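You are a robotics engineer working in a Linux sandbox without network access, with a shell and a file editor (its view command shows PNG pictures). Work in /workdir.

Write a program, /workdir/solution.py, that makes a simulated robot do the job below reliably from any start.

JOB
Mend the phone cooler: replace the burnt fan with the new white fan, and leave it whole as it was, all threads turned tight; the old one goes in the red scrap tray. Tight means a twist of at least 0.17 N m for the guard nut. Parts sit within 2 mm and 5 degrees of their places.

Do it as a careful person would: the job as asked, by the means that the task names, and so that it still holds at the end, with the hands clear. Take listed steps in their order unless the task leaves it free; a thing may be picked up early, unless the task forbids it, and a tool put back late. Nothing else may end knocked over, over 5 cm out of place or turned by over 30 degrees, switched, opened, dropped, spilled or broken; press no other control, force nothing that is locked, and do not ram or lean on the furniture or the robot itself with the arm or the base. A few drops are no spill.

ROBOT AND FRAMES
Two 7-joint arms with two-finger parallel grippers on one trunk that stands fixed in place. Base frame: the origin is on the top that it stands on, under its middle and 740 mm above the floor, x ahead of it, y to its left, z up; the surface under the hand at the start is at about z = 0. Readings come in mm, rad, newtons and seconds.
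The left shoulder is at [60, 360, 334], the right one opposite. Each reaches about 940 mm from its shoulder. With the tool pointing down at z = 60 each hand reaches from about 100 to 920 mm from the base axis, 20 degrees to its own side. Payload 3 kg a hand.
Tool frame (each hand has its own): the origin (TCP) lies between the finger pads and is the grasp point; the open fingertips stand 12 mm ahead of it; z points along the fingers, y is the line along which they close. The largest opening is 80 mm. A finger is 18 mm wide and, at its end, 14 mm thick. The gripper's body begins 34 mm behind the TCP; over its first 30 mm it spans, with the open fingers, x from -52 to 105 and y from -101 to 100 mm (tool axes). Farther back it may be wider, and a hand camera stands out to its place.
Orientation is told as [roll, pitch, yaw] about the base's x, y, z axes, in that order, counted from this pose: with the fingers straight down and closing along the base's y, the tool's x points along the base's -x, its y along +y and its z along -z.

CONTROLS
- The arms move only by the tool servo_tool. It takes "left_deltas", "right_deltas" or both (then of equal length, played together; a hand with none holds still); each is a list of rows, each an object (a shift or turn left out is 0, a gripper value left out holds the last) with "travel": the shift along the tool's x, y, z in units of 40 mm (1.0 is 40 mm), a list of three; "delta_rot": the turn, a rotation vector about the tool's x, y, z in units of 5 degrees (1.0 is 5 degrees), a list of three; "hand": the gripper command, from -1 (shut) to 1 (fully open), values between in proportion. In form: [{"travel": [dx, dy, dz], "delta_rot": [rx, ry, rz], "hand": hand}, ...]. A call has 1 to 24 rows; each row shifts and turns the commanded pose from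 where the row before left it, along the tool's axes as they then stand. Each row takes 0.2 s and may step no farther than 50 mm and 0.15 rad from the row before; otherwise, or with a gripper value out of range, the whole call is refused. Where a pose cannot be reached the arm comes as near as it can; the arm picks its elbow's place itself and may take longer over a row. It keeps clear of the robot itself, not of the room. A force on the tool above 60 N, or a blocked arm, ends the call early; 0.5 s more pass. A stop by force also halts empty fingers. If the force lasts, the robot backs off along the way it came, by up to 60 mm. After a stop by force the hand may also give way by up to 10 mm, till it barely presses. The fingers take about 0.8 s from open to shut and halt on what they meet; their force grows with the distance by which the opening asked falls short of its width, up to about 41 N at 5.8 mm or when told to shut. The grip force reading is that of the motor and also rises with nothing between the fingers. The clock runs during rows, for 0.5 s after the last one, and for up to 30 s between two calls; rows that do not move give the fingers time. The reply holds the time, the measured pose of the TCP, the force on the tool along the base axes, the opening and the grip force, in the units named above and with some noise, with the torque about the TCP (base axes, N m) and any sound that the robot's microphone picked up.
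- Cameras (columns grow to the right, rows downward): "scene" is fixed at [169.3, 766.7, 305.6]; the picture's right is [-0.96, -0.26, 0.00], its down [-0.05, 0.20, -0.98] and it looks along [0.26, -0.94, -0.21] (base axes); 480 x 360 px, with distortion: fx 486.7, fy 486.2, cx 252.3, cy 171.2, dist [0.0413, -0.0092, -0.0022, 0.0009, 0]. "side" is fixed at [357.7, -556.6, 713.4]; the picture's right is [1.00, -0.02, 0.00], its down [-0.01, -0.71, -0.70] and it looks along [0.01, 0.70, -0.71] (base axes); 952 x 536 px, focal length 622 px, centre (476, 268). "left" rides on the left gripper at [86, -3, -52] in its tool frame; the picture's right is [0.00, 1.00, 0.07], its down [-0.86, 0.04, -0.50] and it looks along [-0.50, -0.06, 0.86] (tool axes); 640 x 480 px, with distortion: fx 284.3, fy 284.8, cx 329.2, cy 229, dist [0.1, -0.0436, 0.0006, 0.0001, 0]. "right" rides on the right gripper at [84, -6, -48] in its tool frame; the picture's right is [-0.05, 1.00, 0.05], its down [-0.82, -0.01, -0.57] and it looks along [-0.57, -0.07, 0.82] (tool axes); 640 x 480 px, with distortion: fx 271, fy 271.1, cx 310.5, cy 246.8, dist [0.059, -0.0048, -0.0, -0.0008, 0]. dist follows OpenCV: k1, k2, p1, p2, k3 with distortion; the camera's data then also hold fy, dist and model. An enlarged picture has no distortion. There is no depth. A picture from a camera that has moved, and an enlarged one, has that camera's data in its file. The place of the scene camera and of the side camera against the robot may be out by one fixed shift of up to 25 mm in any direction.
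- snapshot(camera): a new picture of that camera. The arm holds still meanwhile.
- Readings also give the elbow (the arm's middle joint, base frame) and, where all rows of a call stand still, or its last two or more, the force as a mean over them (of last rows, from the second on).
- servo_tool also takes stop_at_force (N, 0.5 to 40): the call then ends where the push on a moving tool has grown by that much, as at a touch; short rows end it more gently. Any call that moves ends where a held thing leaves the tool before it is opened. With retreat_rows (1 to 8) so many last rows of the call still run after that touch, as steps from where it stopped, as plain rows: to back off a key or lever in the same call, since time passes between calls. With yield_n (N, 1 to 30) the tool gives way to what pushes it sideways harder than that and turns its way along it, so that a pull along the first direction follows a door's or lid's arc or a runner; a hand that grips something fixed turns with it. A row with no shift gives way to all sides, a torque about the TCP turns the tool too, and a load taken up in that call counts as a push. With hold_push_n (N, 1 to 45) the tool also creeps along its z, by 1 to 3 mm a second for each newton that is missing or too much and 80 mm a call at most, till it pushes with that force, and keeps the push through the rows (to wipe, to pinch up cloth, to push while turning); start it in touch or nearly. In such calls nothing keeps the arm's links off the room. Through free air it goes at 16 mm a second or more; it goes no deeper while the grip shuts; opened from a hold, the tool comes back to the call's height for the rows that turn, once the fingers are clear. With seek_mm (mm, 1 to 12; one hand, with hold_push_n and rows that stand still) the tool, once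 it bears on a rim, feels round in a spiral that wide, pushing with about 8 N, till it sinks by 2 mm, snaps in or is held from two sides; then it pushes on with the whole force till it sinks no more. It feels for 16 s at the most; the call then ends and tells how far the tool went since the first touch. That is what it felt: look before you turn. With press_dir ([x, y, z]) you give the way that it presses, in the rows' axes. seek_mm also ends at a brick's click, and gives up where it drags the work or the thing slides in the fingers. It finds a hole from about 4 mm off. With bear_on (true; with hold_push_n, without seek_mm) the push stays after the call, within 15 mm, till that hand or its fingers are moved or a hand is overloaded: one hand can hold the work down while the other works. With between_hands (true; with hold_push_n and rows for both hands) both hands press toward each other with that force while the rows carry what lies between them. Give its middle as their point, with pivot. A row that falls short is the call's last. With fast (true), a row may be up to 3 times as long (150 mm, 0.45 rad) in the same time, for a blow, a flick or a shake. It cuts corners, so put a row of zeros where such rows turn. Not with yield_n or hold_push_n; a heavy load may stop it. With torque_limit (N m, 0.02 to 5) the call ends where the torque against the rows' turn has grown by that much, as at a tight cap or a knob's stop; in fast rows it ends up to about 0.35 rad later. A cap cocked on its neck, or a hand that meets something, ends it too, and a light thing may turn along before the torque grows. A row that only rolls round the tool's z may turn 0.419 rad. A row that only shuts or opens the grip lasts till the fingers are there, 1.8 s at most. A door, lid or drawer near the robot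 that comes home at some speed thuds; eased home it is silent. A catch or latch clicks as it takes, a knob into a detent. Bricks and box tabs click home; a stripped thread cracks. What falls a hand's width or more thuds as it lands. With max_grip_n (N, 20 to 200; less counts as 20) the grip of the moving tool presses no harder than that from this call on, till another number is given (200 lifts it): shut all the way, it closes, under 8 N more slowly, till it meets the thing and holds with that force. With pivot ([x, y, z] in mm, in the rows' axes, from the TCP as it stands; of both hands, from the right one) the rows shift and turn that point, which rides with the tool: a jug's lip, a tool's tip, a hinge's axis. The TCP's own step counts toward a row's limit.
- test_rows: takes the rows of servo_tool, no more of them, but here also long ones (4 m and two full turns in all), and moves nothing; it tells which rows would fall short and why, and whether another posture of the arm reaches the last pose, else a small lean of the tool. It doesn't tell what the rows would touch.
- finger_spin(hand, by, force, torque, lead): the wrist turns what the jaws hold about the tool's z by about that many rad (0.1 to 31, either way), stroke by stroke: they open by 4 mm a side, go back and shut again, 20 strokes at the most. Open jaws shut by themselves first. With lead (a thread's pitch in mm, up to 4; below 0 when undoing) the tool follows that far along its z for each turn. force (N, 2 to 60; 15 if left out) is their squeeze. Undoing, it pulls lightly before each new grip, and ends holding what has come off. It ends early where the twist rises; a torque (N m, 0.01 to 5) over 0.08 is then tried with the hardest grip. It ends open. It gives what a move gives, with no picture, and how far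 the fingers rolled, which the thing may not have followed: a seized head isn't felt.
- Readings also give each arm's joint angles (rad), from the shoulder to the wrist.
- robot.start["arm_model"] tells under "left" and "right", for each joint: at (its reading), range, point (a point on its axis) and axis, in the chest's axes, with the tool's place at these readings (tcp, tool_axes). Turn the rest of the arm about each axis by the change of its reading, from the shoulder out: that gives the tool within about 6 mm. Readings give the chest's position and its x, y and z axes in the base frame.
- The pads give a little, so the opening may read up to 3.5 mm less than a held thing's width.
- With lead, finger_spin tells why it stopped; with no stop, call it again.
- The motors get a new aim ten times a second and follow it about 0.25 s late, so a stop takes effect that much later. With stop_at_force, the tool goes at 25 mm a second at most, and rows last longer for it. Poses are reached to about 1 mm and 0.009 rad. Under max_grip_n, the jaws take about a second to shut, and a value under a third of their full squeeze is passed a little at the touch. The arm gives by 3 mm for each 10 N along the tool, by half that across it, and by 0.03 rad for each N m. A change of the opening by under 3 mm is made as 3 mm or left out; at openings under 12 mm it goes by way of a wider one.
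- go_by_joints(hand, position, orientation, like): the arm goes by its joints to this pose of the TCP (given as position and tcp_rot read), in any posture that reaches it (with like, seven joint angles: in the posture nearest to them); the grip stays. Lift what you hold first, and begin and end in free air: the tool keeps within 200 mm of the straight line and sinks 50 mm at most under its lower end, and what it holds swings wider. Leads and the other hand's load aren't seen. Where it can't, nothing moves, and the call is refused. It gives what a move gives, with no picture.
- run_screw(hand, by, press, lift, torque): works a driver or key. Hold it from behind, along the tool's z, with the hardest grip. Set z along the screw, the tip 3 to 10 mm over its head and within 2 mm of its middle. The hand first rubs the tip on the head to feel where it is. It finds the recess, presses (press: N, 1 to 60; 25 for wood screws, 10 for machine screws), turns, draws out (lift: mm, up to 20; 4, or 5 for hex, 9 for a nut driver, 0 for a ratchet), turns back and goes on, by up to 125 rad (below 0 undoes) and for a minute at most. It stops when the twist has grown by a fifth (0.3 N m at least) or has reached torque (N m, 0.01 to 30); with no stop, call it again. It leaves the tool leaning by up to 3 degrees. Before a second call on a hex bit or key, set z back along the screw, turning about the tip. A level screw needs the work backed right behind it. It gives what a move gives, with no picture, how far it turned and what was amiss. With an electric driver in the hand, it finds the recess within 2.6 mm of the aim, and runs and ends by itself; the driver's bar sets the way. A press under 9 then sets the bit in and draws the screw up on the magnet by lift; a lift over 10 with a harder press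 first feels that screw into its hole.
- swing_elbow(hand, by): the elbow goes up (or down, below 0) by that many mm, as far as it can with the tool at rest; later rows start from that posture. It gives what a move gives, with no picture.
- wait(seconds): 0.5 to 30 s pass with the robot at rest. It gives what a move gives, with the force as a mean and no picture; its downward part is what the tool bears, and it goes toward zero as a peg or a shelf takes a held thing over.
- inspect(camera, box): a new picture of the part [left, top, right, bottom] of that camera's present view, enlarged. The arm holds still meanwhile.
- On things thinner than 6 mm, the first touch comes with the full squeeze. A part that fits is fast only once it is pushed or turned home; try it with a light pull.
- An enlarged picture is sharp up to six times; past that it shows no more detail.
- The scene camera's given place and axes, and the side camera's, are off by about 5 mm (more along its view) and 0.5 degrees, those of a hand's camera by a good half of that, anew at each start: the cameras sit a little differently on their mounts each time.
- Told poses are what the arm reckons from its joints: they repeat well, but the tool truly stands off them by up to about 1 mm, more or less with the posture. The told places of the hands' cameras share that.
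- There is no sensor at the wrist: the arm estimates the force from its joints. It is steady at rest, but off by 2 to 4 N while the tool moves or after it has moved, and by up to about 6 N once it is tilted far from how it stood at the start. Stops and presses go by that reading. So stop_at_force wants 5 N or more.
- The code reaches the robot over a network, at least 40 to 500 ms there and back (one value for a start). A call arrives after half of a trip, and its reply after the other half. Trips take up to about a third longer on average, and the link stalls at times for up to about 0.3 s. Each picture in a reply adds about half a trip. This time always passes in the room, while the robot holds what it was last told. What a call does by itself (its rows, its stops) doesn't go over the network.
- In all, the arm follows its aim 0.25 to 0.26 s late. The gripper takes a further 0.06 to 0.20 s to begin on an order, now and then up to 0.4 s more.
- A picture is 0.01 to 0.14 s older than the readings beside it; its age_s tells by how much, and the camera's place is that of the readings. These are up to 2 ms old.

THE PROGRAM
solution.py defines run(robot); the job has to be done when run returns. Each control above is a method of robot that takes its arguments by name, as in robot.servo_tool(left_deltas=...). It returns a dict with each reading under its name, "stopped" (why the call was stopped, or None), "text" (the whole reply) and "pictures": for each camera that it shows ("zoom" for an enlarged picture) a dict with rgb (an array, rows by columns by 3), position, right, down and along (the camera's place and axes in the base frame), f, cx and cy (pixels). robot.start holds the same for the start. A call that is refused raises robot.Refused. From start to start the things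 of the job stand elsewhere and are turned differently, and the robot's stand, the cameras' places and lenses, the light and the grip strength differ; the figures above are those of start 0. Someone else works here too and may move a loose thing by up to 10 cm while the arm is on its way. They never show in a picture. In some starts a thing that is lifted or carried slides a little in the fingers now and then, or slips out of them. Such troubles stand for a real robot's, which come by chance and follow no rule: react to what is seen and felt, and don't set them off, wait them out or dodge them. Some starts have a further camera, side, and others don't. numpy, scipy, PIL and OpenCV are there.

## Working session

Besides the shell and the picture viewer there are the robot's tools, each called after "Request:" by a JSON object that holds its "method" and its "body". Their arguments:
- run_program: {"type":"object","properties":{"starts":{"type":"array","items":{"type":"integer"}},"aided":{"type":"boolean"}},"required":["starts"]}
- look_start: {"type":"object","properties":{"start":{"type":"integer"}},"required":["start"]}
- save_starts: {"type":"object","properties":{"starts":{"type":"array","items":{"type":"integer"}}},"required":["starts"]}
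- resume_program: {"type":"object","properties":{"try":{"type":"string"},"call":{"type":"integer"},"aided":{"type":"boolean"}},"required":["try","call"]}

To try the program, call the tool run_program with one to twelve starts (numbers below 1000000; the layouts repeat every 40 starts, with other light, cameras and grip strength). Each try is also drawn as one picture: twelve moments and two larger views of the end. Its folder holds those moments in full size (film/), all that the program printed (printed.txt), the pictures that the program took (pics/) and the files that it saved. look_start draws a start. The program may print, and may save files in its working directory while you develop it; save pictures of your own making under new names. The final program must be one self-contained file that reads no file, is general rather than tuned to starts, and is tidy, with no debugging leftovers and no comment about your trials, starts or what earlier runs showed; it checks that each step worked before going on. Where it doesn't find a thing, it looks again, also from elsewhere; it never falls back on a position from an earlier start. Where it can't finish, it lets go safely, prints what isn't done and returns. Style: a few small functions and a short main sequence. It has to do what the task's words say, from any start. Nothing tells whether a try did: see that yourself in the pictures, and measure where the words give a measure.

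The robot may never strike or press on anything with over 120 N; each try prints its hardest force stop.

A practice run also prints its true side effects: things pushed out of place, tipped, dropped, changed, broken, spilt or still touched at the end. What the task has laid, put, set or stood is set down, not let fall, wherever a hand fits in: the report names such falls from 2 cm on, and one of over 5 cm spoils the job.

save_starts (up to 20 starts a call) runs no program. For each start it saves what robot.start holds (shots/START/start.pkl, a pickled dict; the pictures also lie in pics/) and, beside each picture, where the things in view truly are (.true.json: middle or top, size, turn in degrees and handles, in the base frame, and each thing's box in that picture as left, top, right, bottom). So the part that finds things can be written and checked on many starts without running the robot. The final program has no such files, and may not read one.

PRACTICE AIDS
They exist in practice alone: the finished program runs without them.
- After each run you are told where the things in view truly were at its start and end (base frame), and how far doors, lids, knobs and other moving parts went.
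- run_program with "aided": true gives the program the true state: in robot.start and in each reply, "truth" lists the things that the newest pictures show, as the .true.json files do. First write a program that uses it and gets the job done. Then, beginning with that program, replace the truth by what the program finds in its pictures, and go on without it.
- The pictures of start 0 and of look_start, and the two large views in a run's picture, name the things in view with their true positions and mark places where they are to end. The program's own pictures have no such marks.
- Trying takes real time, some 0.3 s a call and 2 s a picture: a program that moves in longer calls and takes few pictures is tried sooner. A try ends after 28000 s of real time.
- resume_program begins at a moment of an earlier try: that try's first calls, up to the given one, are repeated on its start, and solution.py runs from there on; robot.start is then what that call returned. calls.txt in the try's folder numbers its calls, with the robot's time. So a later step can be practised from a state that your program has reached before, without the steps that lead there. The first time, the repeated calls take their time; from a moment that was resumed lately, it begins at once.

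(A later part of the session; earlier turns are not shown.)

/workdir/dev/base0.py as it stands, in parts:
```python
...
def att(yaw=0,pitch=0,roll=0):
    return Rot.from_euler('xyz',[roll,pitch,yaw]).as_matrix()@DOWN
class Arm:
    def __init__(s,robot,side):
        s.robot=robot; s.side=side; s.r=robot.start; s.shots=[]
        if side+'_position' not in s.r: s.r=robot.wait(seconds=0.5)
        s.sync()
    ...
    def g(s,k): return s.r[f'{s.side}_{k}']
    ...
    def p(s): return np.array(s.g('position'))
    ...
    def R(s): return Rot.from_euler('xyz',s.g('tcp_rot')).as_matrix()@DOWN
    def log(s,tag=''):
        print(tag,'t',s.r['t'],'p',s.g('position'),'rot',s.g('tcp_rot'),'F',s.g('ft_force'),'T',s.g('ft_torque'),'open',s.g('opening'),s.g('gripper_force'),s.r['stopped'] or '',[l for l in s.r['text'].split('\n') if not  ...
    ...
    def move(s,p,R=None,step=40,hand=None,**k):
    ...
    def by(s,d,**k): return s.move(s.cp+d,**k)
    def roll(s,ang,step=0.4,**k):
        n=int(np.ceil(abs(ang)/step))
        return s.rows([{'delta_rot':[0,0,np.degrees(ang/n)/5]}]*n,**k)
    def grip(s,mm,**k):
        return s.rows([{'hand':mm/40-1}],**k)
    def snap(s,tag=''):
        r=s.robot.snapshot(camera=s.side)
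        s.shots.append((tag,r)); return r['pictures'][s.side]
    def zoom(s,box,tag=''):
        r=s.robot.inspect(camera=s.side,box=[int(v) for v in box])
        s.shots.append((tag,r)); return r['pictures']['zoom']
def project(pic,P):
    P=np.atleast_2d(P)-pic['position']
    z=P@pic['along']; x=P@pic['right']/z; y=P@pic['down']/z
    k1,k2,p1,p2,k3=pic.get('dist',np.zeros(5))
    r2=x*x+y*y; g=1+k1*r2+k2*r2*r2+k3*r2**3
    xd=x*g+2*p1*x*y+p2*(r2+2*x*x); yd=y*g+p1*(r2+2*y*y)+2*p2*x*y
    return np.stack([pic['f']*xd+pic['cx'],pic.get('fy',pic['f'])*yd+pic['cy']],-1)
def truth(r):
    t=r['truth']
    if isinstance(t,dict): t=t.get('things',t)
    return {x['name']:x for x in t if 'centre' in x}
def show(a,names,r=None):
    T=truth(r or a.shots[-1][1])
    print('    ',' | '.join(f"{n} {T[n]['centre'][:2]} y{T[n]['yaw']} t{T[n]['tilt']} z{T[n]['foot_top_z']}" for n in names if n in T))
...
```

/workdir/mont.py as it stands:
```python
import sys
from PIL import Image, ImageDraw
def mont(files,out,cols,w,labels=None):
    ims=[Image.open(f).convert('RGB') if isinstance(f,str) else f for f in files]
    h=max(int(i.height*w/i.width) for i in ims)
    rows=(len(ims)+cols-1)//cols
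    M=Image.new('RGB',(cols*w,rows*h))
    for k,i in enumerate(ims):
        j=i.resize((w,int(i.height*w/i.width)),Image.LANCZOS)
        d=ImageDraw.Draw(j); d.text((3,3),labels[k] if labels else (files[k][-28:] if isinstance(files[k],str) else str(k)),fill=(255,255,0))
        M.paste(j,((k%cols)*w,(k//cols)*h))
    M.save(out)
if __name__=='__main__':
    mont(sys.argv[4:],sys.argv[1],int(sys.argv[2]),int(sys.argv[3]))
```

Request:
{"method": "resume_program", "body": {"try": "015_start3", "call": 216, "aided": true}}

```text
start 3: the program ran to its end; ended at 435 s after 77 calls; force stops 0; side effects: none; picture: runs/018_start3/film.png
truly, at the start (base frame, mm): white fan middle [323.0, -188.0, 12.0], turned -72.0 degrees; fan shroud middle [328.0, 1.0, 26.0], turned -90.0 degrees; fan guard middle [328.0, 1.0, 42.0], turned -90.0 degrees; guard nut middle [328.0, 1.0, 52.0], turned -90.0 degrees; burnt fan middle [328.0, 1.0, 30.0], turned -90.0 degrees; red scrap tray top [321.0, 216.0, 12.0], turned -14.0 degrees; phone cooler leaflet middle [580.0, 92.0, 128.0], turned -86.0 degrees; red scrap tray middle [321.0, 216.0, 22.0], turned -14.0 degrees; cooler foot middle [328.0, 1.0, 31.0], turned -90.0 degrees; parts bin middle [588.0, -427.0, 63.0], turned -77.0 degrees; repair pallet middle [297.0, 1.0, 4.0], turned -90.0 degrees
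truly, at the end (base frame, mm): heat sink middle [328.0, 1.0, 22.0], turned -91.0 degrees; white fan middle [328.0, 1.0, 30.0], turned -74.0 degrees; fan shroud middle [328.0, 1.0, 26.0], turned -92.0 degrees; fan guard middle [328.0, 1.0, 41.0], turned -94.0 degrees; guard nut middle [328.0, 1.0, 52.0], turned 179.0 degrees; burnt fan middle [320.0, 216.0, 16.0], turned -59.0 degrees; red scrap tray top [321.0, 216.0, 12.0], turned -14.0 degrees; cooler foot middle [328.0, 1.0, 31.0], turned -91.0 degrees; repair pallet middle [297.0, 1.0, 4.0], turned -90.0 degrees; red scrap tray middle [321.0, 216.0, 22.0], turned -14.0 degrees; phone cooler leaflet middle [580.0, 92.0, 128.0], turned -86.0 degrees; parts bin middle [588.0, -427.0, 63.0], turned -77.0 degrees
free air 0.1 3
free air 0.15 1
free air 0.2 0
free air 0.25 0
lim 0.2 z 60.9 yaw -1.5 Fz -1.4 Tz 0.03 op 23.7 nut -159.0 46.0 foot -90.0 8.0 stopped in row 16 (left hand): the torque grew by  
lim 0.2 z 61.0 yaw 81.6 Fz -0.5 Tz 0.07 op 23.7 nut -157.0 46.0 foot -88.0 8.0 stopped in row 3 (left hand): the torque grew by t 
lim 0.25 z 60.8 yaw 63.2 Fz -1.7 Tz 0.07 op 23.4 nut -160.0 46.0 foot -88.0 8.0 stopped in row 6 (left hand): the torque grew by t 
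lim 0.25 z 60.5 yaw 79.5 Fz -0.9 Tz 0.1 op 23.7 nut -161.0 46.0 foot -88.0 8.0 stopped in row 3 (left hand): the torque grew by t 
lim 0.3 z 60.4 yaw 80.9 Fz -0.7 Tz 0.05 op 23.7 nut -161.0 46.0 foot -88.0 8.0 stopped in row 3 (left hand): the torque grew by t 
lim 0.3 z 60.3 yaw 80.3 Fz -0.6 Tz -0.06 op 24.0 nut -160.0 46.0 foot -88.0 8.0 stopped in row 3 (left hand): the torque grew by t 
lim 0.35 z 59.8 yaw 59.8 Fz -1.7 Tz -0.03 op 23.4 nut -163.0 46.0 foot -88.0 8.0 stopped in row 7 (left hand): the torque grew by t 
lim 0.4 z 59.3 yaw 50.6 Fz -1.6 Tz 0.06 op 23.4 nut -171.0 46.0 foot -90.0 8.0 stopped in row 7 (left hand): the torque grew by t 
lim 0.5 z 59.3 yaw -28.4 Fz -1.6 Tz 0.19 op 24.0 nut -178.0 46.0 foot -92.0 8.0  
lim 0.6 z 59.1 yaw -28.5 Fz -0.9 Tz 0.19 op 23.7 nut -180.0 46.0 foot -92.0 8.0  
lim 0.6 z 59.1 yaw -28.4 Fz -1.1 Tz 0.27 op 23.7 nut 179.0 46.0 foot -92.0 8.0
```

```bash
cd /workdir; d=$(ls -d runs/* | tail -1); cat $d/printed.txt | cut -c1-390 | head -5; tail -1 $d/calls.txt
```

```text
free air 0.1 3
free air 0.15 1
free air 0.2 0
free air 0.25 0
lim 0.2 z 60.9 yaw -1.5 Fz -1.4 Tz 0.03 op 23.7 nut -159.0 46.0 foot -90.0 8.0 stopped in row 16 (left hand): the torque grew by  
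293 435.5 s servo_tool
```

```bash
cd /workdir; cat dev/base0.py > solution.py; cat >> solution.py <<'E'
def zbox(a,pts,tag):
    pic=a.snap(tag)
    u=project(pic,pts); lo=np.maximum(u.min(0),0); hi=np.minimum(u.max(0),[640,480])
    a.zoom([*lo,*hi],tag); a.shots[-1][1].update(p=a.p,R=a.R,op=a.g('opening'))
def cube(c,r,h): return np.array(c)+np.array([[x,y,z] for x in (-r,r) for y in (-r,r) for z in (-h,h)])
def run(robot):
    b=Arm(robot,'right'); b.move([380,b.p[1],380],att()); b.move([380,-520,380])
    a=Arm(robot,'left')
    a.move([380,a.p[1],330],att()); a.move([300,60,330]); a.snap('over')
    T=truth(a.shots[-1][1]); T={**truth(robot.start),**T}
    c=np.array(T['guard nut']['centre']); z0=T['white fan']['foot_top_z'][0]
    P=T['repair pallet']; ang=np.radians(P['yaw']+90); nest=np.array(P['centre'][:2])+31*T['fan guard']['size'][0]/60*np.array([np.cos(ang),np.sin(ang)])
    zt=T['guard nut']['foot_top_z'][1]
    for y in (np.pi/2,-np.pi/2,0):
        if y==-np.pi/2: a.move(a.cp,att(0))
        a.move([c[0],c[1],zt+30],att(y)); zbox(a,cube(c-[0,0,10],32,14),'nut')
    for s in (-1,1): zbox(a,cube(a.p+a.R@[0,s*46,2],13,13),'finger')
    d=(np.radians(T['fan guard']['yaw'])-ang+np.pi/4)%(np.pi/2)-np.pi/4
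    a.move([c[0],c[1],zt+30],att(d),hand=40); zbox(a,cube(a.p,30,13),'fingers'); a.move([c[0],c[1],zt+3],step=8); a.grip(0)
    a.by([0,0,12],step=4); a.move([*nest,a.cp[2]],att(0),step=15); zbox(a,cube(a.p-[0,0,35],45,15),'held')
    a.by([0,0,-22],step=1,stop_at_force=7); a.log('down'); a.grip(40); a.by([0,0,60]); zbox(a,cube([*nest,20],50,15),'in'); show(a,['cooler foot'])
    pickle.dump(a.shots,open('shots.pkl','wb'))
E
```

```text
(no output)
```

Request:
{"method": "run_program", "body": {"starts": [9,0,10], "aided": true}}

```text
start 9: the program ran to its end; ended at 37 s after 33 calls; force stops 0; side effects: cooler foot was pushed out of place; picture: runs/019_start9/film.png
truly, at the start (base frame, mm): heat sink middle [282.0, 131.0, 24.0], turned -102.0 degrees; white fan middle [296.0, -237.0, 15.0], turned -10.0 degrees; fan shroud middle [283.0, 132.0, 28.0], turned -101.0 degrees; fan guard middle [283.0, 131.0, 45.0], turned -102.0 degrees; guard nut middle [283.0, 131.0, 55.0], turned -102.0 degrees; burnt fan middle [282.0, 131.0, 33.0], turned -102.0 degrees; red scrap tray top [340.0, 256.0, 14.0], turned 89.0 degrees; phone cooler leaflet middle [565.0, 79.0, 130.0], turned -92.0 degrees; red scrap tray middle [340.0, 256.0, 24.0], turned 89.0 degrees; cooler foot middle [283.0, 131.0, 34.0], turned -102.0 degrees; repair pallet middle [264.0, 10.0, 6.0], turned -92.0 degrees; blue t-shirt middle [259.0, 613.0, 41.0], its own corners (two of the hem, then the upper outer ends) [[165.0, 608.0, 0.0], [270.0, 630.0, -1.0], [175.0, 490.0, 10.0], [193.0, 674.0, -2.0]], the middle of its top edge [367.0, 578.0, 2.0], 12% lying open
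truly, at the end (base frame, mm): heat sink middle [295.0, 8.0, 24.0], turned -92.0 degrees; white fan middle [296.0, -237.0, 15.0], turned -10.0 degrees; fan shroud middle [296.0, 9.0, 28.0], turned -91.0 degrees; fan guard middle [295.0, 8.0, 44.0], turned -92.0 degrees; guard nut middle [295.0, 8.0, 55.0], turned -92.0 degrees; burnt fan middle [295.0, 8.0, 33.0], turned -92.0 degrees; red scrap tray top [340.0, 256.0, 14.0], turned 89.0 degrees; cooler foot middle [295.0, 8.0, 34.0], turned -92.0 degrees; repair pallet middle [264.0, 10.0, 6.0], turned -92.0 degrees; red scrap tray middle [340.0, 256.0, 24.0], turned 89.0 degrees; phone cooler leaflet middle [565.0, 79.0, 130.0], turned -92.0 degrees; parts bin middle [546.0, -449.0, 60.0], turned -92.0 degrees; parts bin middle [541.0, -619.0, 60.0], turned -92.0 degrees
down t 34.5 p [295.4, 8.6, 64.4] rot [0.0, -0.002, 0.0] F [-0.2, 1.0, 0.3] T [-0.07, 0.03, 0.01] open 24.1 54.3 stopped in row 16 (left hand): the force on the tool changed by as much as was asked; the commanded pose now lies on the row's line, as far along as the tool got 
     cooler foot [295.0, 8.0] y-92.0 t0 z[10.0, 57.0]

start 0: the program ran to its end; ended at 41 s after 33 calls; force stops 0; side effects: none; picture: runs/019_start0/film.png
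truly, at the start (base frame, mm): heat sink middle [355.0, 72.0, 30.0], turned -135.0 degrees; white fan middle [411.0, -216.0, 16.0], turned -179.0 degrees; fan shroud middle [355.0, 72.0, 35.0], turned -135.0 degrees; fan guard middle [355.0, 72.0, 50.0], turned -135.0 degrees; guard nut middle [355.0, 72.0, 61.0], turned 134.0 degrees; burnt fan middle [355.0, 72.0, 39.0], turned -135.0 degrees; red scrap tray top [370.0, 218.0, 16.0], turned -170.0 degrees; parts bin middle [593.0, -383.0, 67.0], turned -79.0 degrees; phone cooler leaflet middle [611.0, 122.0, 133.0], turned -91.0 degrees; red scrap tray middle [370.0, 218.0, 26.0], turned -170.0 degrees; cooler foot middle [355.0, 72.0, 40.0], turned -135.0 degrees
truly, at the end (base frame, mm): heat sink middle [357.0, 41.0, 25.0], turned -179.0 degrees; white fan middle [411.0, -216.0, 16.0], turned -179.0 degrees; fan shroud middle [357.0, 41.0, 29.0], turned -179.0 degrees; fan guard middle [357.0, 41.0, 45.0], turned -179.0 degrees; guard nut middle [357.0, 41.0, 56.0], turned 90.0 degrees; burnt fan middle [357.0, 41.0, 33.0], turned -179.0 degrees; red scrap tray top [370.0, 218.0, 16.0], turned -170.0 degrees; cooler foot middle [357.0, 41.0, 34.0], turned -179.0 degrees; repair pallet middle [327.0, 41.0, 8.0], turned -89.0 degrees; red scrap tray middle [370.0, 218.0, 26.0], turned -170.0 degrees; phone cooler leaflet middle [611.0, 122.0, 133.0], turned -91.0 degrees; parts bin middle [593.0, -383.0, 67.0], turned -79.0 degrees; parts bin middle [635.0, -573.0, 67.0], turned -89.0 degrees
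down t 37.9 p [357.0, 41.3, 65.1] rot [0.0, 0.002, 0.002] F [0.5, -0.1, 1.6] T [-0.09, -0.04, 0.12] open 23.0 40.7 stopped in row 19 (left hand): the force on the tool changed by as much as was asked; the commanded pose now lies on the row's line, as far along as the tool got 
     cooler foot [357.0, 41.0] y-179.0 t0 z[12.0, 57.0]

start 10: the program ran to its end; ended at 47 s after 33 calls; force stops 0; side effects: cooler foot was pushed out of place; picture: runs/019_start10/film.png
truly, at the start (base frame, mm): heat sink middle [314.0, 279.0, 23.0], turned -33.0 degrees; white fan middle [412.0, -104.0, 13.0], turned 149.0 degrees; fan shroud middle [315.0, 279.0, 27.0], turned -33.0 degrees; fan guard middle [315.0, 279.0, 44.0], turned -33.0 degrees; guard nut middle [314.0, 279.0, 55.0], turned -122.0 degrees; burnt fan middle [314.0, 279.0, 31.0], turned -33.0 degrees; red scrap tray top [338.0, 410.0, 13.0], turned -2.0 degrees; phone cooler leaflet middle [565.0, 237.0, 128.0], turned -92.0 degrees; red scrap tray middle [338.0, 410.0, 23.0], turned -2.0 degrees; blue t-shirt middle [232.0, 762.0, 40.0], its own corners (two of the hem, then the upper outer ends) [[140.0, 746.0, -1.0], [241.0, 780.0, -3.0], [163.0, 630.0, 8.0], [159.0, 815.0, -3.0]], the middle of its top edge [344.0, 740.0, 0.0], 12% lying open; repair pallet middle [308.0, 163.0, 5.0], turned -85.0 degrees; cooler foot middle [314.0, 279.0, 33.0], turned -33.0 degrees
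truly, at the end (base frame, mm): heat sink middle [340.0, 166.0, 23.0], turned 5.0 degrees; white fan middle [412.0, -104.0, 13.0], turned 149.0 degrees; fan shroud middle [340.0, 165.0, 27.0], turned 5.0 degrees; fan guard middle [340.0, 165.0, 44.0], turned 5.0 degrees; guard nut middle [340.0, 165.0, 55.0], turned -85.0 degrees; burnt fan middle [340.0, 166.0, 31.0], turned 5.0 degrees; red scrap tray top [338.0, 410.0, 13.0], turned -2.0 degrees; cooler foot middle [340.0, 165.0, 33.0], turned 5.0 degrees; repair pallet middle [308.0, 163.0, 5.0], turned -85.0 degrees; phone cooler leaflet middle [565.0, 237.0, 128.0], turned -92.0 degrees; red scrap tray middle [338.0, 410.0, 23.0], turned -2.0 degrees
down t 43.7 p [339.0, 165.7, 64.3] rot [-0.002, -0.002, -0.003] F [1.1, -0.7, -0.3] T [0.12, 0.15, 0.11] open 24.3 54.1 stopped in row 14 (left hand): the force on the tool changed by as much as was asked; the commanded pose now lies on the row's line, as far along as the tool got 
     cooler foot [340.0, 165.0] y5.0 t0 z[9.0, 56.0]
```

```bash
cd /workdir; python3 mont.py v/m.png 4 480 $(for s in 9 0 10; do ls runs/019_start$s/pics/*zoom.png | sed -n '3,4p;6,7p'; done)
```

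```text
(no output)
```

View /workdir/v/m.png

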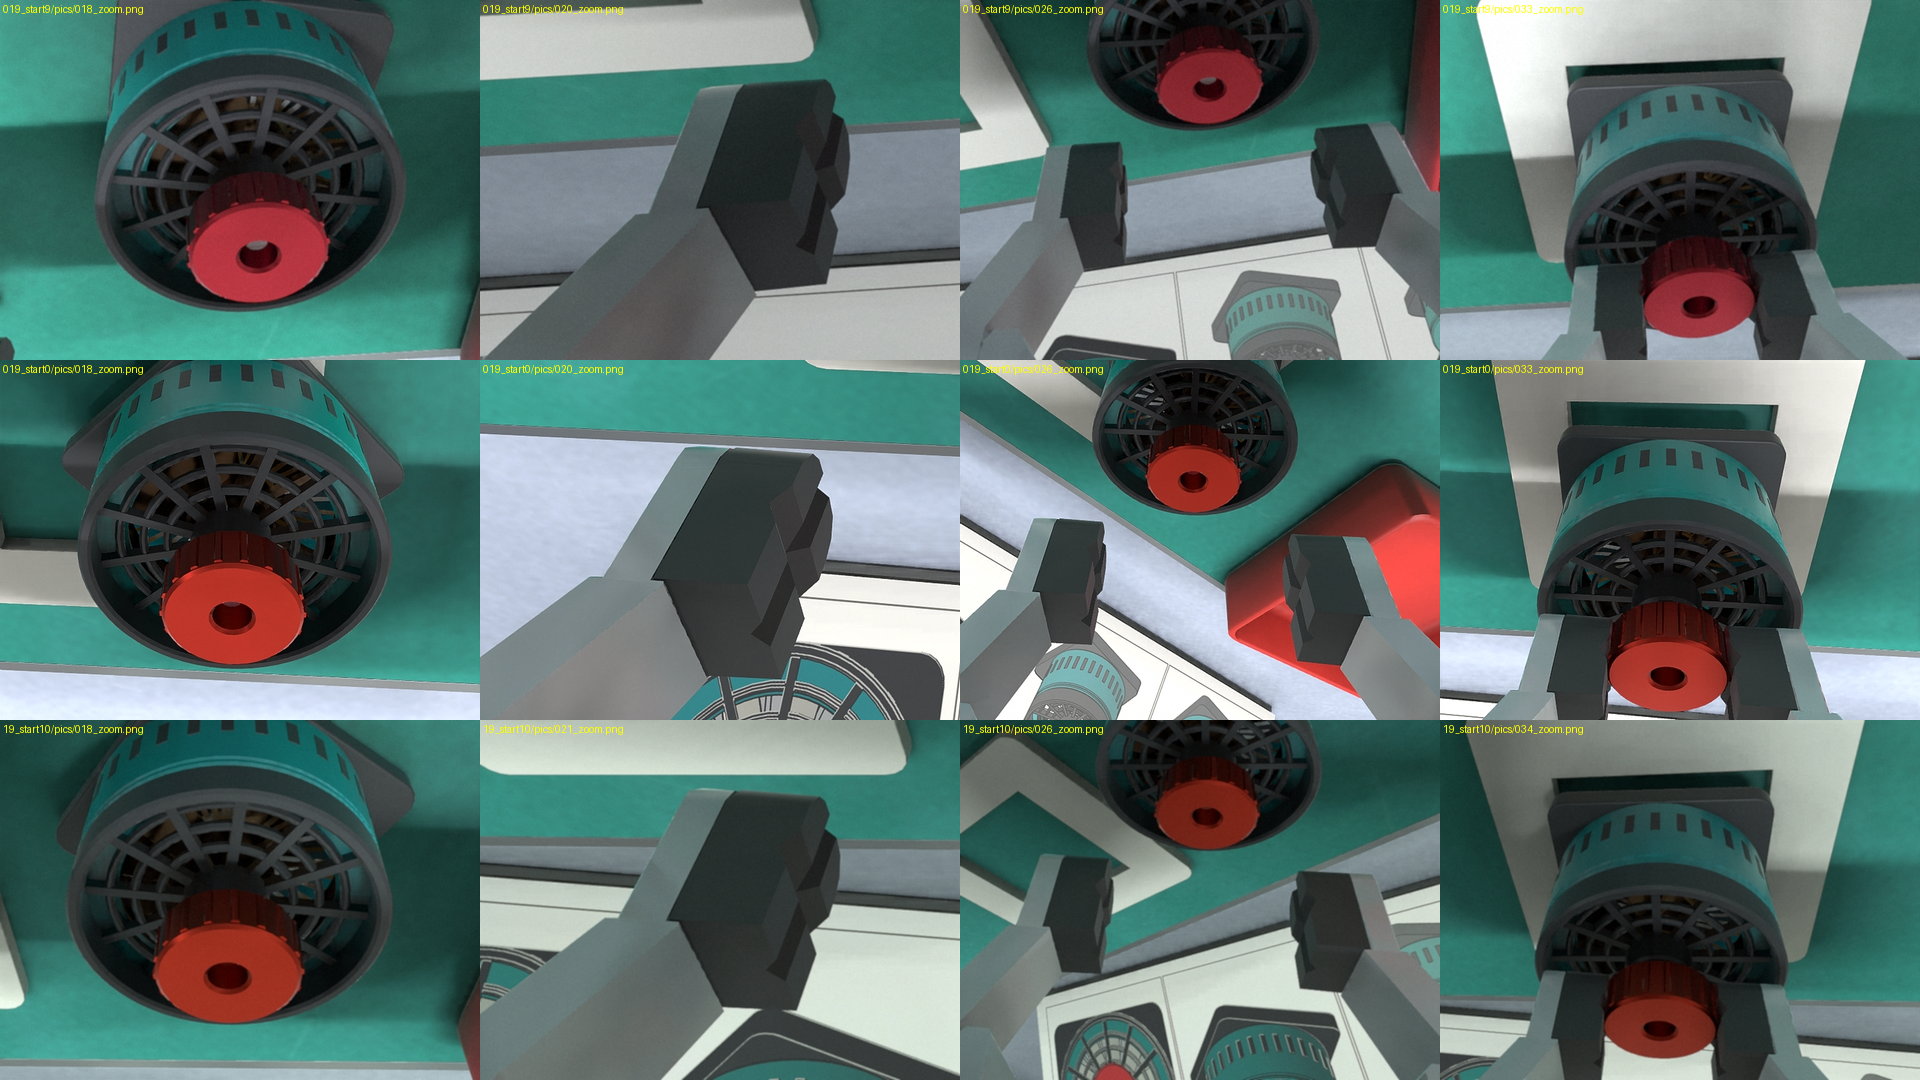

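```bash
cd /workdir; cat > dev/vis0.py <<'E'
import numpy as np, cv2, json, pickle, glob
from scipy.optimize import minimize
from scipy.spatial.transform import Rotation as Rot
from PIL import Image
class View:
    def __init__(s,pic,shift=0):
        s.rgb=np.asarray(pic['rgb'],np.uint8); s.eye=np.array(pic['position'],float)+shift
        s.axes=np.array([pic['right'],pic['down'],pic['along']],float); s.f=pic['f']; s.c=np.array([pic['cx'],pic['cy']]); s.fields={}
    def project(s,P):
        q=(P-s.eye)@s.axes.T
        return q[...,:2]/q[...,2:]*s.f+s.c
    def ray(s,uv):
        uv=np.asarray(uv,float); return np.concatenate([(uv-s.c)/s.f,np.ones(uv.shape[:-1]+(1,))],-1)@s.axes
    def field(s,sig):
        if sig not in s.fields:
            L=cv2.GaussianBlur(np.log(s.rgb.astype(np.float32)+20),(0,0),sig)
            gy,gx=np.gradient(L,axis=(0,1))
            a=(gx*gx-gy*gy).sum(2); b=2*(gx*gy).sum(2); m=np.sqrt((gx*gx+gy*gy).sum(2))+1e-9
            k=2*int(2*sig)+1
            top=cv2.GaussianBlur(cv2.dilate(m,np.ones((k,k),np.uint8)),(0,0),sig)
            s.fields[sig]=(np.dstack([a,b])/(m*(top+0.04/sig))[...,None]).astype(np.float32)
        return s.fields[sig]
    def edges(s,P,T,sig):
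        uv=s.project(P); t=s.project(P+T*0.1)-uv
        u=uv.astype(np.float32).reshape(-1,uv.shape[-2],2)
        F=cv2.remap(s.field(sig),u,None,cv2.INTER_LINEAR).reshape(uv.shape)
        tx,ty=t[...,0],t[...,1]
        return (F[...,0]*(ty*ty-tx*tx)-F[...,1]*2*tx*ty)/(tx*tx+ty*ty+1e-12)
def load(png):
    d=json.load(open(png[:-4]+'.json')); d['rgb']=np.array(Image.open(png).convert('RGB')); return d
def arc(r,z,half,facing,n=48,lo=0):
    a=np.radians(np.linspace(lo,half,n//2,endpoint=False)+(half-lo)/n); a=facing+np.r_[a,-a]
    return np.c_[r*np.cos(a),r*np.sin(a),np.full(len(a),z)],np.c_[-np.sin(a),np.cos(a),0*a]
def draw(v,P,col=(255,255,0),im=None,k=2):
    im=cv2.resize(v.rgb,None,fx=k,fy=k,interpolation=cv2.INTER_CUBIC) if im is None else im
    for u in (v.project(P)+.5)*k-.5: cv2.circle(im,(int(u[0]*16),int(u[1]*16)),20,col,-1,cv2.LINE_AA,4)
    return im
E
cat > dev/t1.py <<'E'
import sys; sys.path.insert(0,'dev'); sys.path.insert(0,'.')
from vis0 import *
import matplotlib; matplotlib.use('Agg')
import matplotlib.pyplot as plt
G=[(28.5,8,180),(27.3,8,180),(29,0,70)]
fig,ax=plt.subplots(1,3,figsize=(19,10))
for k,(s,c,D) in enumerate([(9,[283,131,41],61),(0,[355,72,46],58),(10,[315,279,40],62)]):
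    sh=[r for t,r in pickle.load(open(f'runs/019_start{s}/shots.pkl','rb')) if t=='nut' and 'zoom' in r['pictures']]
    V=[View(r['pictures']['zoom']) for r in sh]
    def sc(x,sig,M=G):
        t=0
        for v,r in zip(V,sh):
            o=x[:3]-r['R']@[0,x[4],0]; f=np.arctan2(*(v.eye-o)[1::-1])
            P,T=map(np.vstack,zip(*[arc(*m,f) for m in M])); t+=v.edges(P*x[3]/29+o,T,sig).mean()
        return t/3
    best=None
    for dz in (-4,-2,0,2,4):
      for dy in (-3,0,3):
        x=np.r_[c,D/2,dy].astype(float); x[2]+=dz
        for sig in (8,4,2,1):
            o=minimize(lambda x:-sc(x,sig),x,method='Nelder-Mead',options=dict(initial_simplex=x+np.r_[np.zeros((1,5)),np.eye(5)]*sig/8,xatol=.02,fatol=1e-3)); x=o.x
        if best is None or o.fun<best.fun: best=o
    x=best.x; print(s,x.round(2),best.fun)
    rs=np.arange(1,31,.1); zs=np.arange(-30,22,.1); H=np.zeros((len(zs),len(rs)))
    for v,r in zip(V,sh):
        o=x[:3]-r['R']@[0,x[4],0]; f=np.arctan2(*(v.eye-o)[1::-1])
        for i,z in enumerate(zs):
            P,T=arc(1,0,180 if z>1 else 70,f)
            H[i]+=v.edges((P*rs[:,None,None]+[0,0,z])*x[3]/29+o,T,1).mean(-1)/3
    ax[k].imshow(H,origin='lower',extent=[1,31,-30,22],vmin=0,vmax=.7)
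    m=(H==cv2.dilate(H,np.ones((5,5))))&(H>.3)
    print(sorted([(round(float(rs[j]),1),round(float(zs[i]),1),round(float(H[i,j]),2)) for i,j in zip(*np.nonzero(m))],key=lambda t:-t[2])[:26])
plt.tight_layout(); plt.savefig('v/m.png',dpi=80)
E
python3 dev/t1.py
```

```text
Traceback (most recent call last):
  File "/workdir/dev/t1.py", line 3, in <module>
    import matplotlib; matplotlib.use('Agg')
    ^^^^^^^^^^^^^^^^^
ModuleNotFoundError: No module named 'matplotlib'
```

```bash
cd /workdir; sed -i '/matplotlib/d; s/^fig,ax=.*/out=[]/; s/    ax\[k\].imshow.*/    out.append(cv2.resize(np.clip(H[::-1]*360,0,255).astype(np.uint8),None,fx=1.6,fy=1.6))/; s/^plt.*/cv2.imwrite("v\/m.png",np.hstack(out))/' dev/t1.py; time python3 dev/t1.py
```

```text
9 [282.81 131.64  43.15  29.49  -0.8 ] -0.5612653770329575
[(29.1, 0.3, 0.64), (26.6, 7.3, 0.61), (29.2, 7.3, 0.61), (3.4, 19.2, 0.61), (12.2, 19.5, 0.59), (28.6, 8.0, 0.55), (27.2, 8.1, 0.55), (11.6, 20.1, 0.52), (4.0, 20.0, 0.51), (1.0, -20.9, 0.47), (28.5, -3.3, 0.44), (28.0, -4.3, 0.43), (22.8, 0.7, 0.43), (1.4, 17.0, 0.42), (29.5, -21.0, 0.41), (29.6, -20.7, 0.41), (28.3, 5.7, 0.41), (27.5, 9.0, 0.41), (28.3, -23.8, 0.4), (1.5, -15.4, 0.4), (1.8, -15.0, 0.4), (28.9, 6.6, 0.4), (28.9, -22.5, 0.39), (29.1, -22.1, 0.39), (26.7, -6.8, 0.39), (26.9, -6.4, 0.39)]
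0 [355.01  72.07  49.16  29.34  -0.68] -0.5765440174332495
[(3.4, 20.0, 0.72), (29.2, 7.3, 0.69), (29.2, 0.5, 0.68), (12.1, 20.1, 0.67), (26.7, 7.3, 0.6), (29.4, -2.2, 0.59), (27.2, 8.0, 0.59), (11.5, 20.7, 0.59), (29.3, -2.5, 0.58), (4.0, 20.7, 0.58), (29.3, -22.4, 0.57), (28.6, 8.0, 0.57), (29.2, -22.8, 0.56), (28.6, -3.9, 0.49), (28.9, -1.3, 0.47), (28.8, -2.4, 0.45), (27.6, 8.9, 0.44), (29.4, -1.2, 0.43), (21.6, 0.5, 0.43), (27.2, -6.5, 0.42), (29.6, -0.8, 0.42), (23.0, 0.9, 0.42), (12.6, 19.6, 0.41), (26.2, 7.9, 0.4), (26.4, -8.0, 0.39), (27.1, 9.3, 0.39)]
10 [ 3.1447e+02  2.7882e+02  4.0440e+01  3.0410e+01 -3.0000e-02] -0.5554720876321397
[(29.3, 0.7, 0.73), (29.4, -2.4, 0.67), (29.2, 7.3, 0.63), (28.9, -1.4, 0.55), (26.7, 7.3, 0.53), (27.2, 8.0, 0.53), (28.6, 7.9, 0.52), (27.9, -5.1, 0.49), (28.1, -4.8, 0.49), (28.7, -2.6, 0.48), (28.4, -3.1, 0.47), (29.6, -0.9, 0.47), (26.5, -7.6, 0.44), (27.6, 8.8, 0.43), (26.1, -8.3, 0.42), (12.0, 20.0, 0.42), (11.7, 20.7, 0.42), (26.9, -5.7, 0.41), (1.0, -0.8, 0.41), (29.4, -22.2, 0.4), (25.5, -9.4, 0.4), (27.2, 9.1, 0.4), (12.5, 20.1, 0.4), (24.2, -11.6, 0.39), (24.9, -10.4, 0.39), (26.4, -6.5, 0.39)]
real	0m12.848s
user	0m12.763s
sys	0m0.184s
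```

```bash
cd /workdir; cat > dev/t2.py <<'E'
import sys; sys.path.insert(0,'dev')
from vis0 import *
rows=[]
for s in (9,0,10):
    sh=[r for t,r in pickle.load(open(f'runs/019_start{s}/shots.pkl','rb')) if t.startswith('finger') and 'zoom' in r['pictures']]
    row=[]
    for r,sg in ((sh[0],-1),(sh[1],1),(sh[2],-1),(sh[2],1)):
        v=View(r['pictures']['zoom'])
        y,z=np.meshgrid(np.arange(-8,24,.1),np.arange(-14,20,.1))
        P=np.dstack([0*y+9,sg*(y+r['op']/2),z])@r['R'].T+r['p']
        im=cv2.remap(v.rgb,v.project(P).astype(np.float32),None,cv2.INTER_CUBIC)
        im=(255*(im/255)**.6).astype(np.uint8)
        for a in range(-5,24,5):
            for b in range(-10,20,5): cv2.circle(im,(int((a+8)*10),int((b+14)*10)),3 if a==b==0 else 1,(255,0,0),-1)
        row.append(im)
    rows.append(np.hstack(row))
Image.fromarray(np.vstack(rows)).save('v/m.png')
E
python3 dev/t2.py
```

```text
(no output)
```

View /workdir/v/m.png

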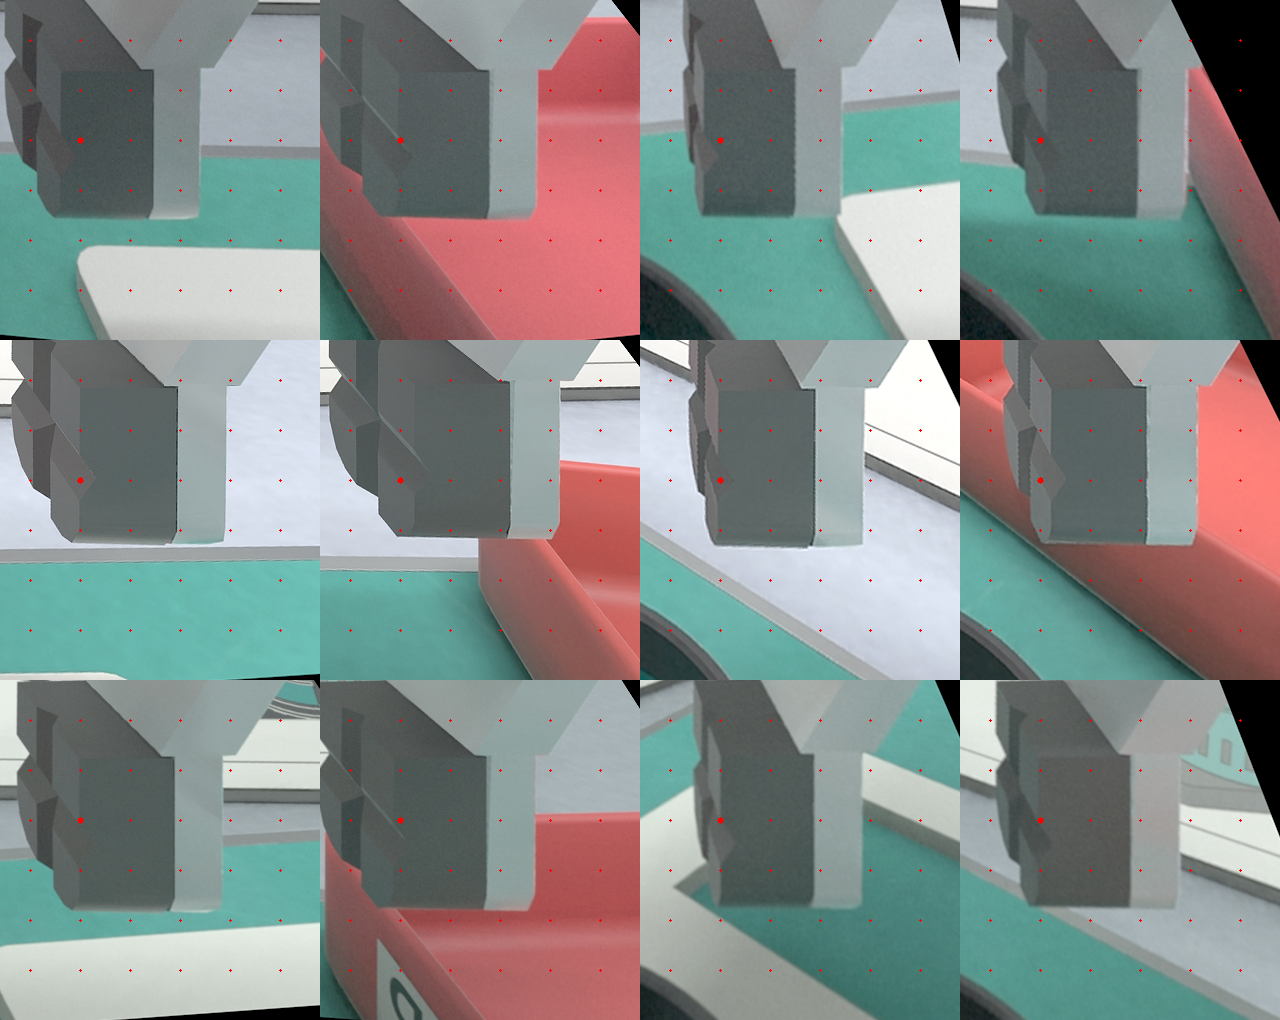

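```bash
cd /workdir; cat dev/base0.py > solution.py; cat >> solution.py <<'E'
def cube(c,r,h): return np.array(c)+np.array([[r*np.cos(t),r*np.sin(t),z] for t in np.arange(12)*np.pi/6 for z in (-h,h)])
class A(Arm):
    def setup(s):
        p=s.robot.start['pictures']['left']; s.pic=p
        s.m={k:s.R.T@(p[k]-(s.p if k=='position' else 0)) for k in ('position','right','down','along')}
        s.T=truth(s.robot.start); s.data=[]
    def tr(s): s.T.update(truth(s.r)); return s.T
    def box(s,box,tag):
        r=s.robot.inspect(camera='left',box=[int(v) for v in box]); s.T.update(truth(r))
        s.data.append(dict(tag=tag,pic=r['pictures']['zoom'],p=s.p,R=s.R,op=s.g('opening'),T={k:dict(v) for k,v in s.T.items()}))
    def zb(s,pts,tag):
        pic={**s.pic,**{k:s.R@v+(s.p if k=='position' else 0) for k,v in s.m.items()}}
        u=project(pic,pts); s.box([*np.maximum(u.min(0),0),*np.minimum(u.max(0),[640,480])],tag)
    def see(s,n,tag):
        t=s.T[n]; s.zb(cube(t['centre'],t['size'][0]/2+8,t['size'][2]/2+4),tag+':'+n)
def run(robot):
    a=A(robot,'left'); a.setup()
    try: go(robot,a)
    finally: pickle.dump(a.data,open('data.pkl','wb'))
def go(robot,a):
    b=Arm(robot,'right'); b.move([380,b.p[1],380],att()); b.move([380,-520,380])
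    a.move([380,a.p[1],330],att()); a.move([300,60,330]); a.rows([{}]); a.box([0,0,640,480],'over')
    T=a.T; z0=T['white fan']['foot_top_z'][0]; u=T['fan guard']['size'][0]/58
    for s in (-1,1): a.zb(cube(a.p+a.R@[5,s*48,0],13,13),'finger')
    for s in (-1,1): a.zb(cube([T['repair pallet']['centre'][0],T['repair pallet']['centre'][1]+s*140,10],150,1),'half')
    c=np.array(T['guard nut']['centre']); zt=T['guard nut']['foot_top_z'][1]
    a.move([c[0],c[1],150])
    for y,dx in ((0,0),(0,60),(-np.pi/2,0),(-3,0)):
        a.move([c[0]+dx,c[1],zt+30],att(y)); a.rows([{}]); a.zb(cube(c-[0,0,20],40,26),'cooler')
    a.move(a.cp,att(-1.5)); a.move(a.cp,att()); a.zb(cube([c[0],c[1],z0+5],75,1),'nest')
    a.grip(0); a.by([0,0,-12]); a.by([0,0,-12],step=.7,stop_at_force=6); print('touch',a.p[2],zt); a.data.append(dict(tag='touch',p=a.p)); a.by([0,0,6]); a.grip(40)
    z=T['guard nut']['foot_top_z'][0]+14.5
    a.roll(np.pi)
    for i in range(16):
        a.move([c[0],c[1],z],step=6)
        if i%4==0: a.see('fan guard','undo')
        a.grip(0); a.roll(-np.pi); z+=.5; a.tr()
        if T['guard nut']['foot_top_z'][0]-T['fan guard']['foot_top_z'][1]>=4:
            a.see('fan guard','prelift'); a.by([0,0,4.5]); a.see('fan guard','lift')
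            if T['fan guard']['centre'][2]<z0+33*u+1.3: print('off after',i+1,'u',round(u,3)); break
            a.by([0,0,-4.5])
        a.grip(36); a.roll(np.pi)
    top=z0+45*u
    park={'guard nut':(-95,90),'fan guard':(-95,-10),'fan shroud':(-95,-110)}
    def carry(n,xy,z):
        for p in ([*a.cp[:2],z],[*xy,z]):
            a.move(p,step=8 if p[0]==a.cp[0] else 20)
            if a.r['stopped']: a.log('LOST '+n); a.snap(); show(a,[n]); raise SystemExit
        a.rows([{}]); a.tr(); t=T[n]; print('   held',n,np.round(np.array(t['centre'])-a.p,1),t['tilt'])
    def take(n):
        for k in range(2):
            t=T[n]; zg=t['foot_top_z'][0]+(19 if n=='fan shroud' else 15)
            a.move([*a.cp[:2],top+25]); a.move([*t['centre'][:2],top+25],hand=min(80,t['size'][0]+14)); a.move([*t['centre'][:2],zg+30]); a.rows([{}]); a.snap(); T.update(truth(a.shots[-1][1])); a.see(n,'take')
            if np.linalg.norm(np.subtract(T[n]['centre'],t['centre']))<3: break
            print('MOVED',n,t['centre'],T[n]['centre'])
        a.move([*T[n]['centre'][:2],zg],step=8); a.grip(0); a.see(n,'grip'); print('   grip',n,np.round(np.array(T[n]['centre'])-a.p,1),a.g('opening'))
        return zg-t['foot_top_z'][0]
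    def put(n,xy,z,h):
        carry(n,xy,top+8+h); a.see(n,'held')
        a.move([*xy,z+h+(6 if z<z0+5 else top+3-z)],step=10); a.move([*xy,z+h-5],step=1.5,stop_at_force=8); print('put',n,round(a.p[2]-z-h,1),(a.r['stopped'] or '')[30:70])
        if n!='guard nut' or z==z0:
            a.grip(T[n]['size'][0]+8); a.by([0,0,30],step=10); a.rows([{}]); a.tr(); a.see(n,'put')
    put('guard nut',c[:2]+park['guard nut'],z0,15)
    for n in ('fan guard','fan shroud'): put(n,c[:2]+park[n],z0,take(n))
    h=take('burnt fan'); a.by([0,0,40],step=8); a.snap(); T.update(truth(a.shots[-1][1]))
    put('burnt fan',T['red scrap tray']['centre'][:2],z0+4,h)
    a.move([*a.cp[:2],top+25]); a.move([*c[:2],top+25]); a.rows([{}]); a.see('cooler foot','bare')
    for n,z in (('white fan',17),('fan shroud',6),('fan guard',29),('guard nut',42.5)):
        a.zb(cube([*c[:2],top-5],12,8),'post')
        put(n,T['cooler foot']['centre'][:2],z0+z*u,take(n))
    z=a.p[2]-1.5
    for i in range(16):
        a.move([*T['cooler foot']['centre'][:2],z],att()); a.grip(0); a.roll(np.pi,step=.2,torque_limit=.22); s=a.r['stopped']; y=a.g('tcp_rot')[2]; a.tr()
        a.grip(36); a.roll(y if y<1 else y-2*np.pi); z=T['guard nut']['foot_top_z'][0]+14.5
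        if s: print('tight after',i+1,y); break
    a.by([0,0,30]); a.see('fan guard','end'); show(a,['guard nut','fan guard','cooler foot'],a.r)
E
cp solution.py dev/collect.py
```

```text
(no output)
```

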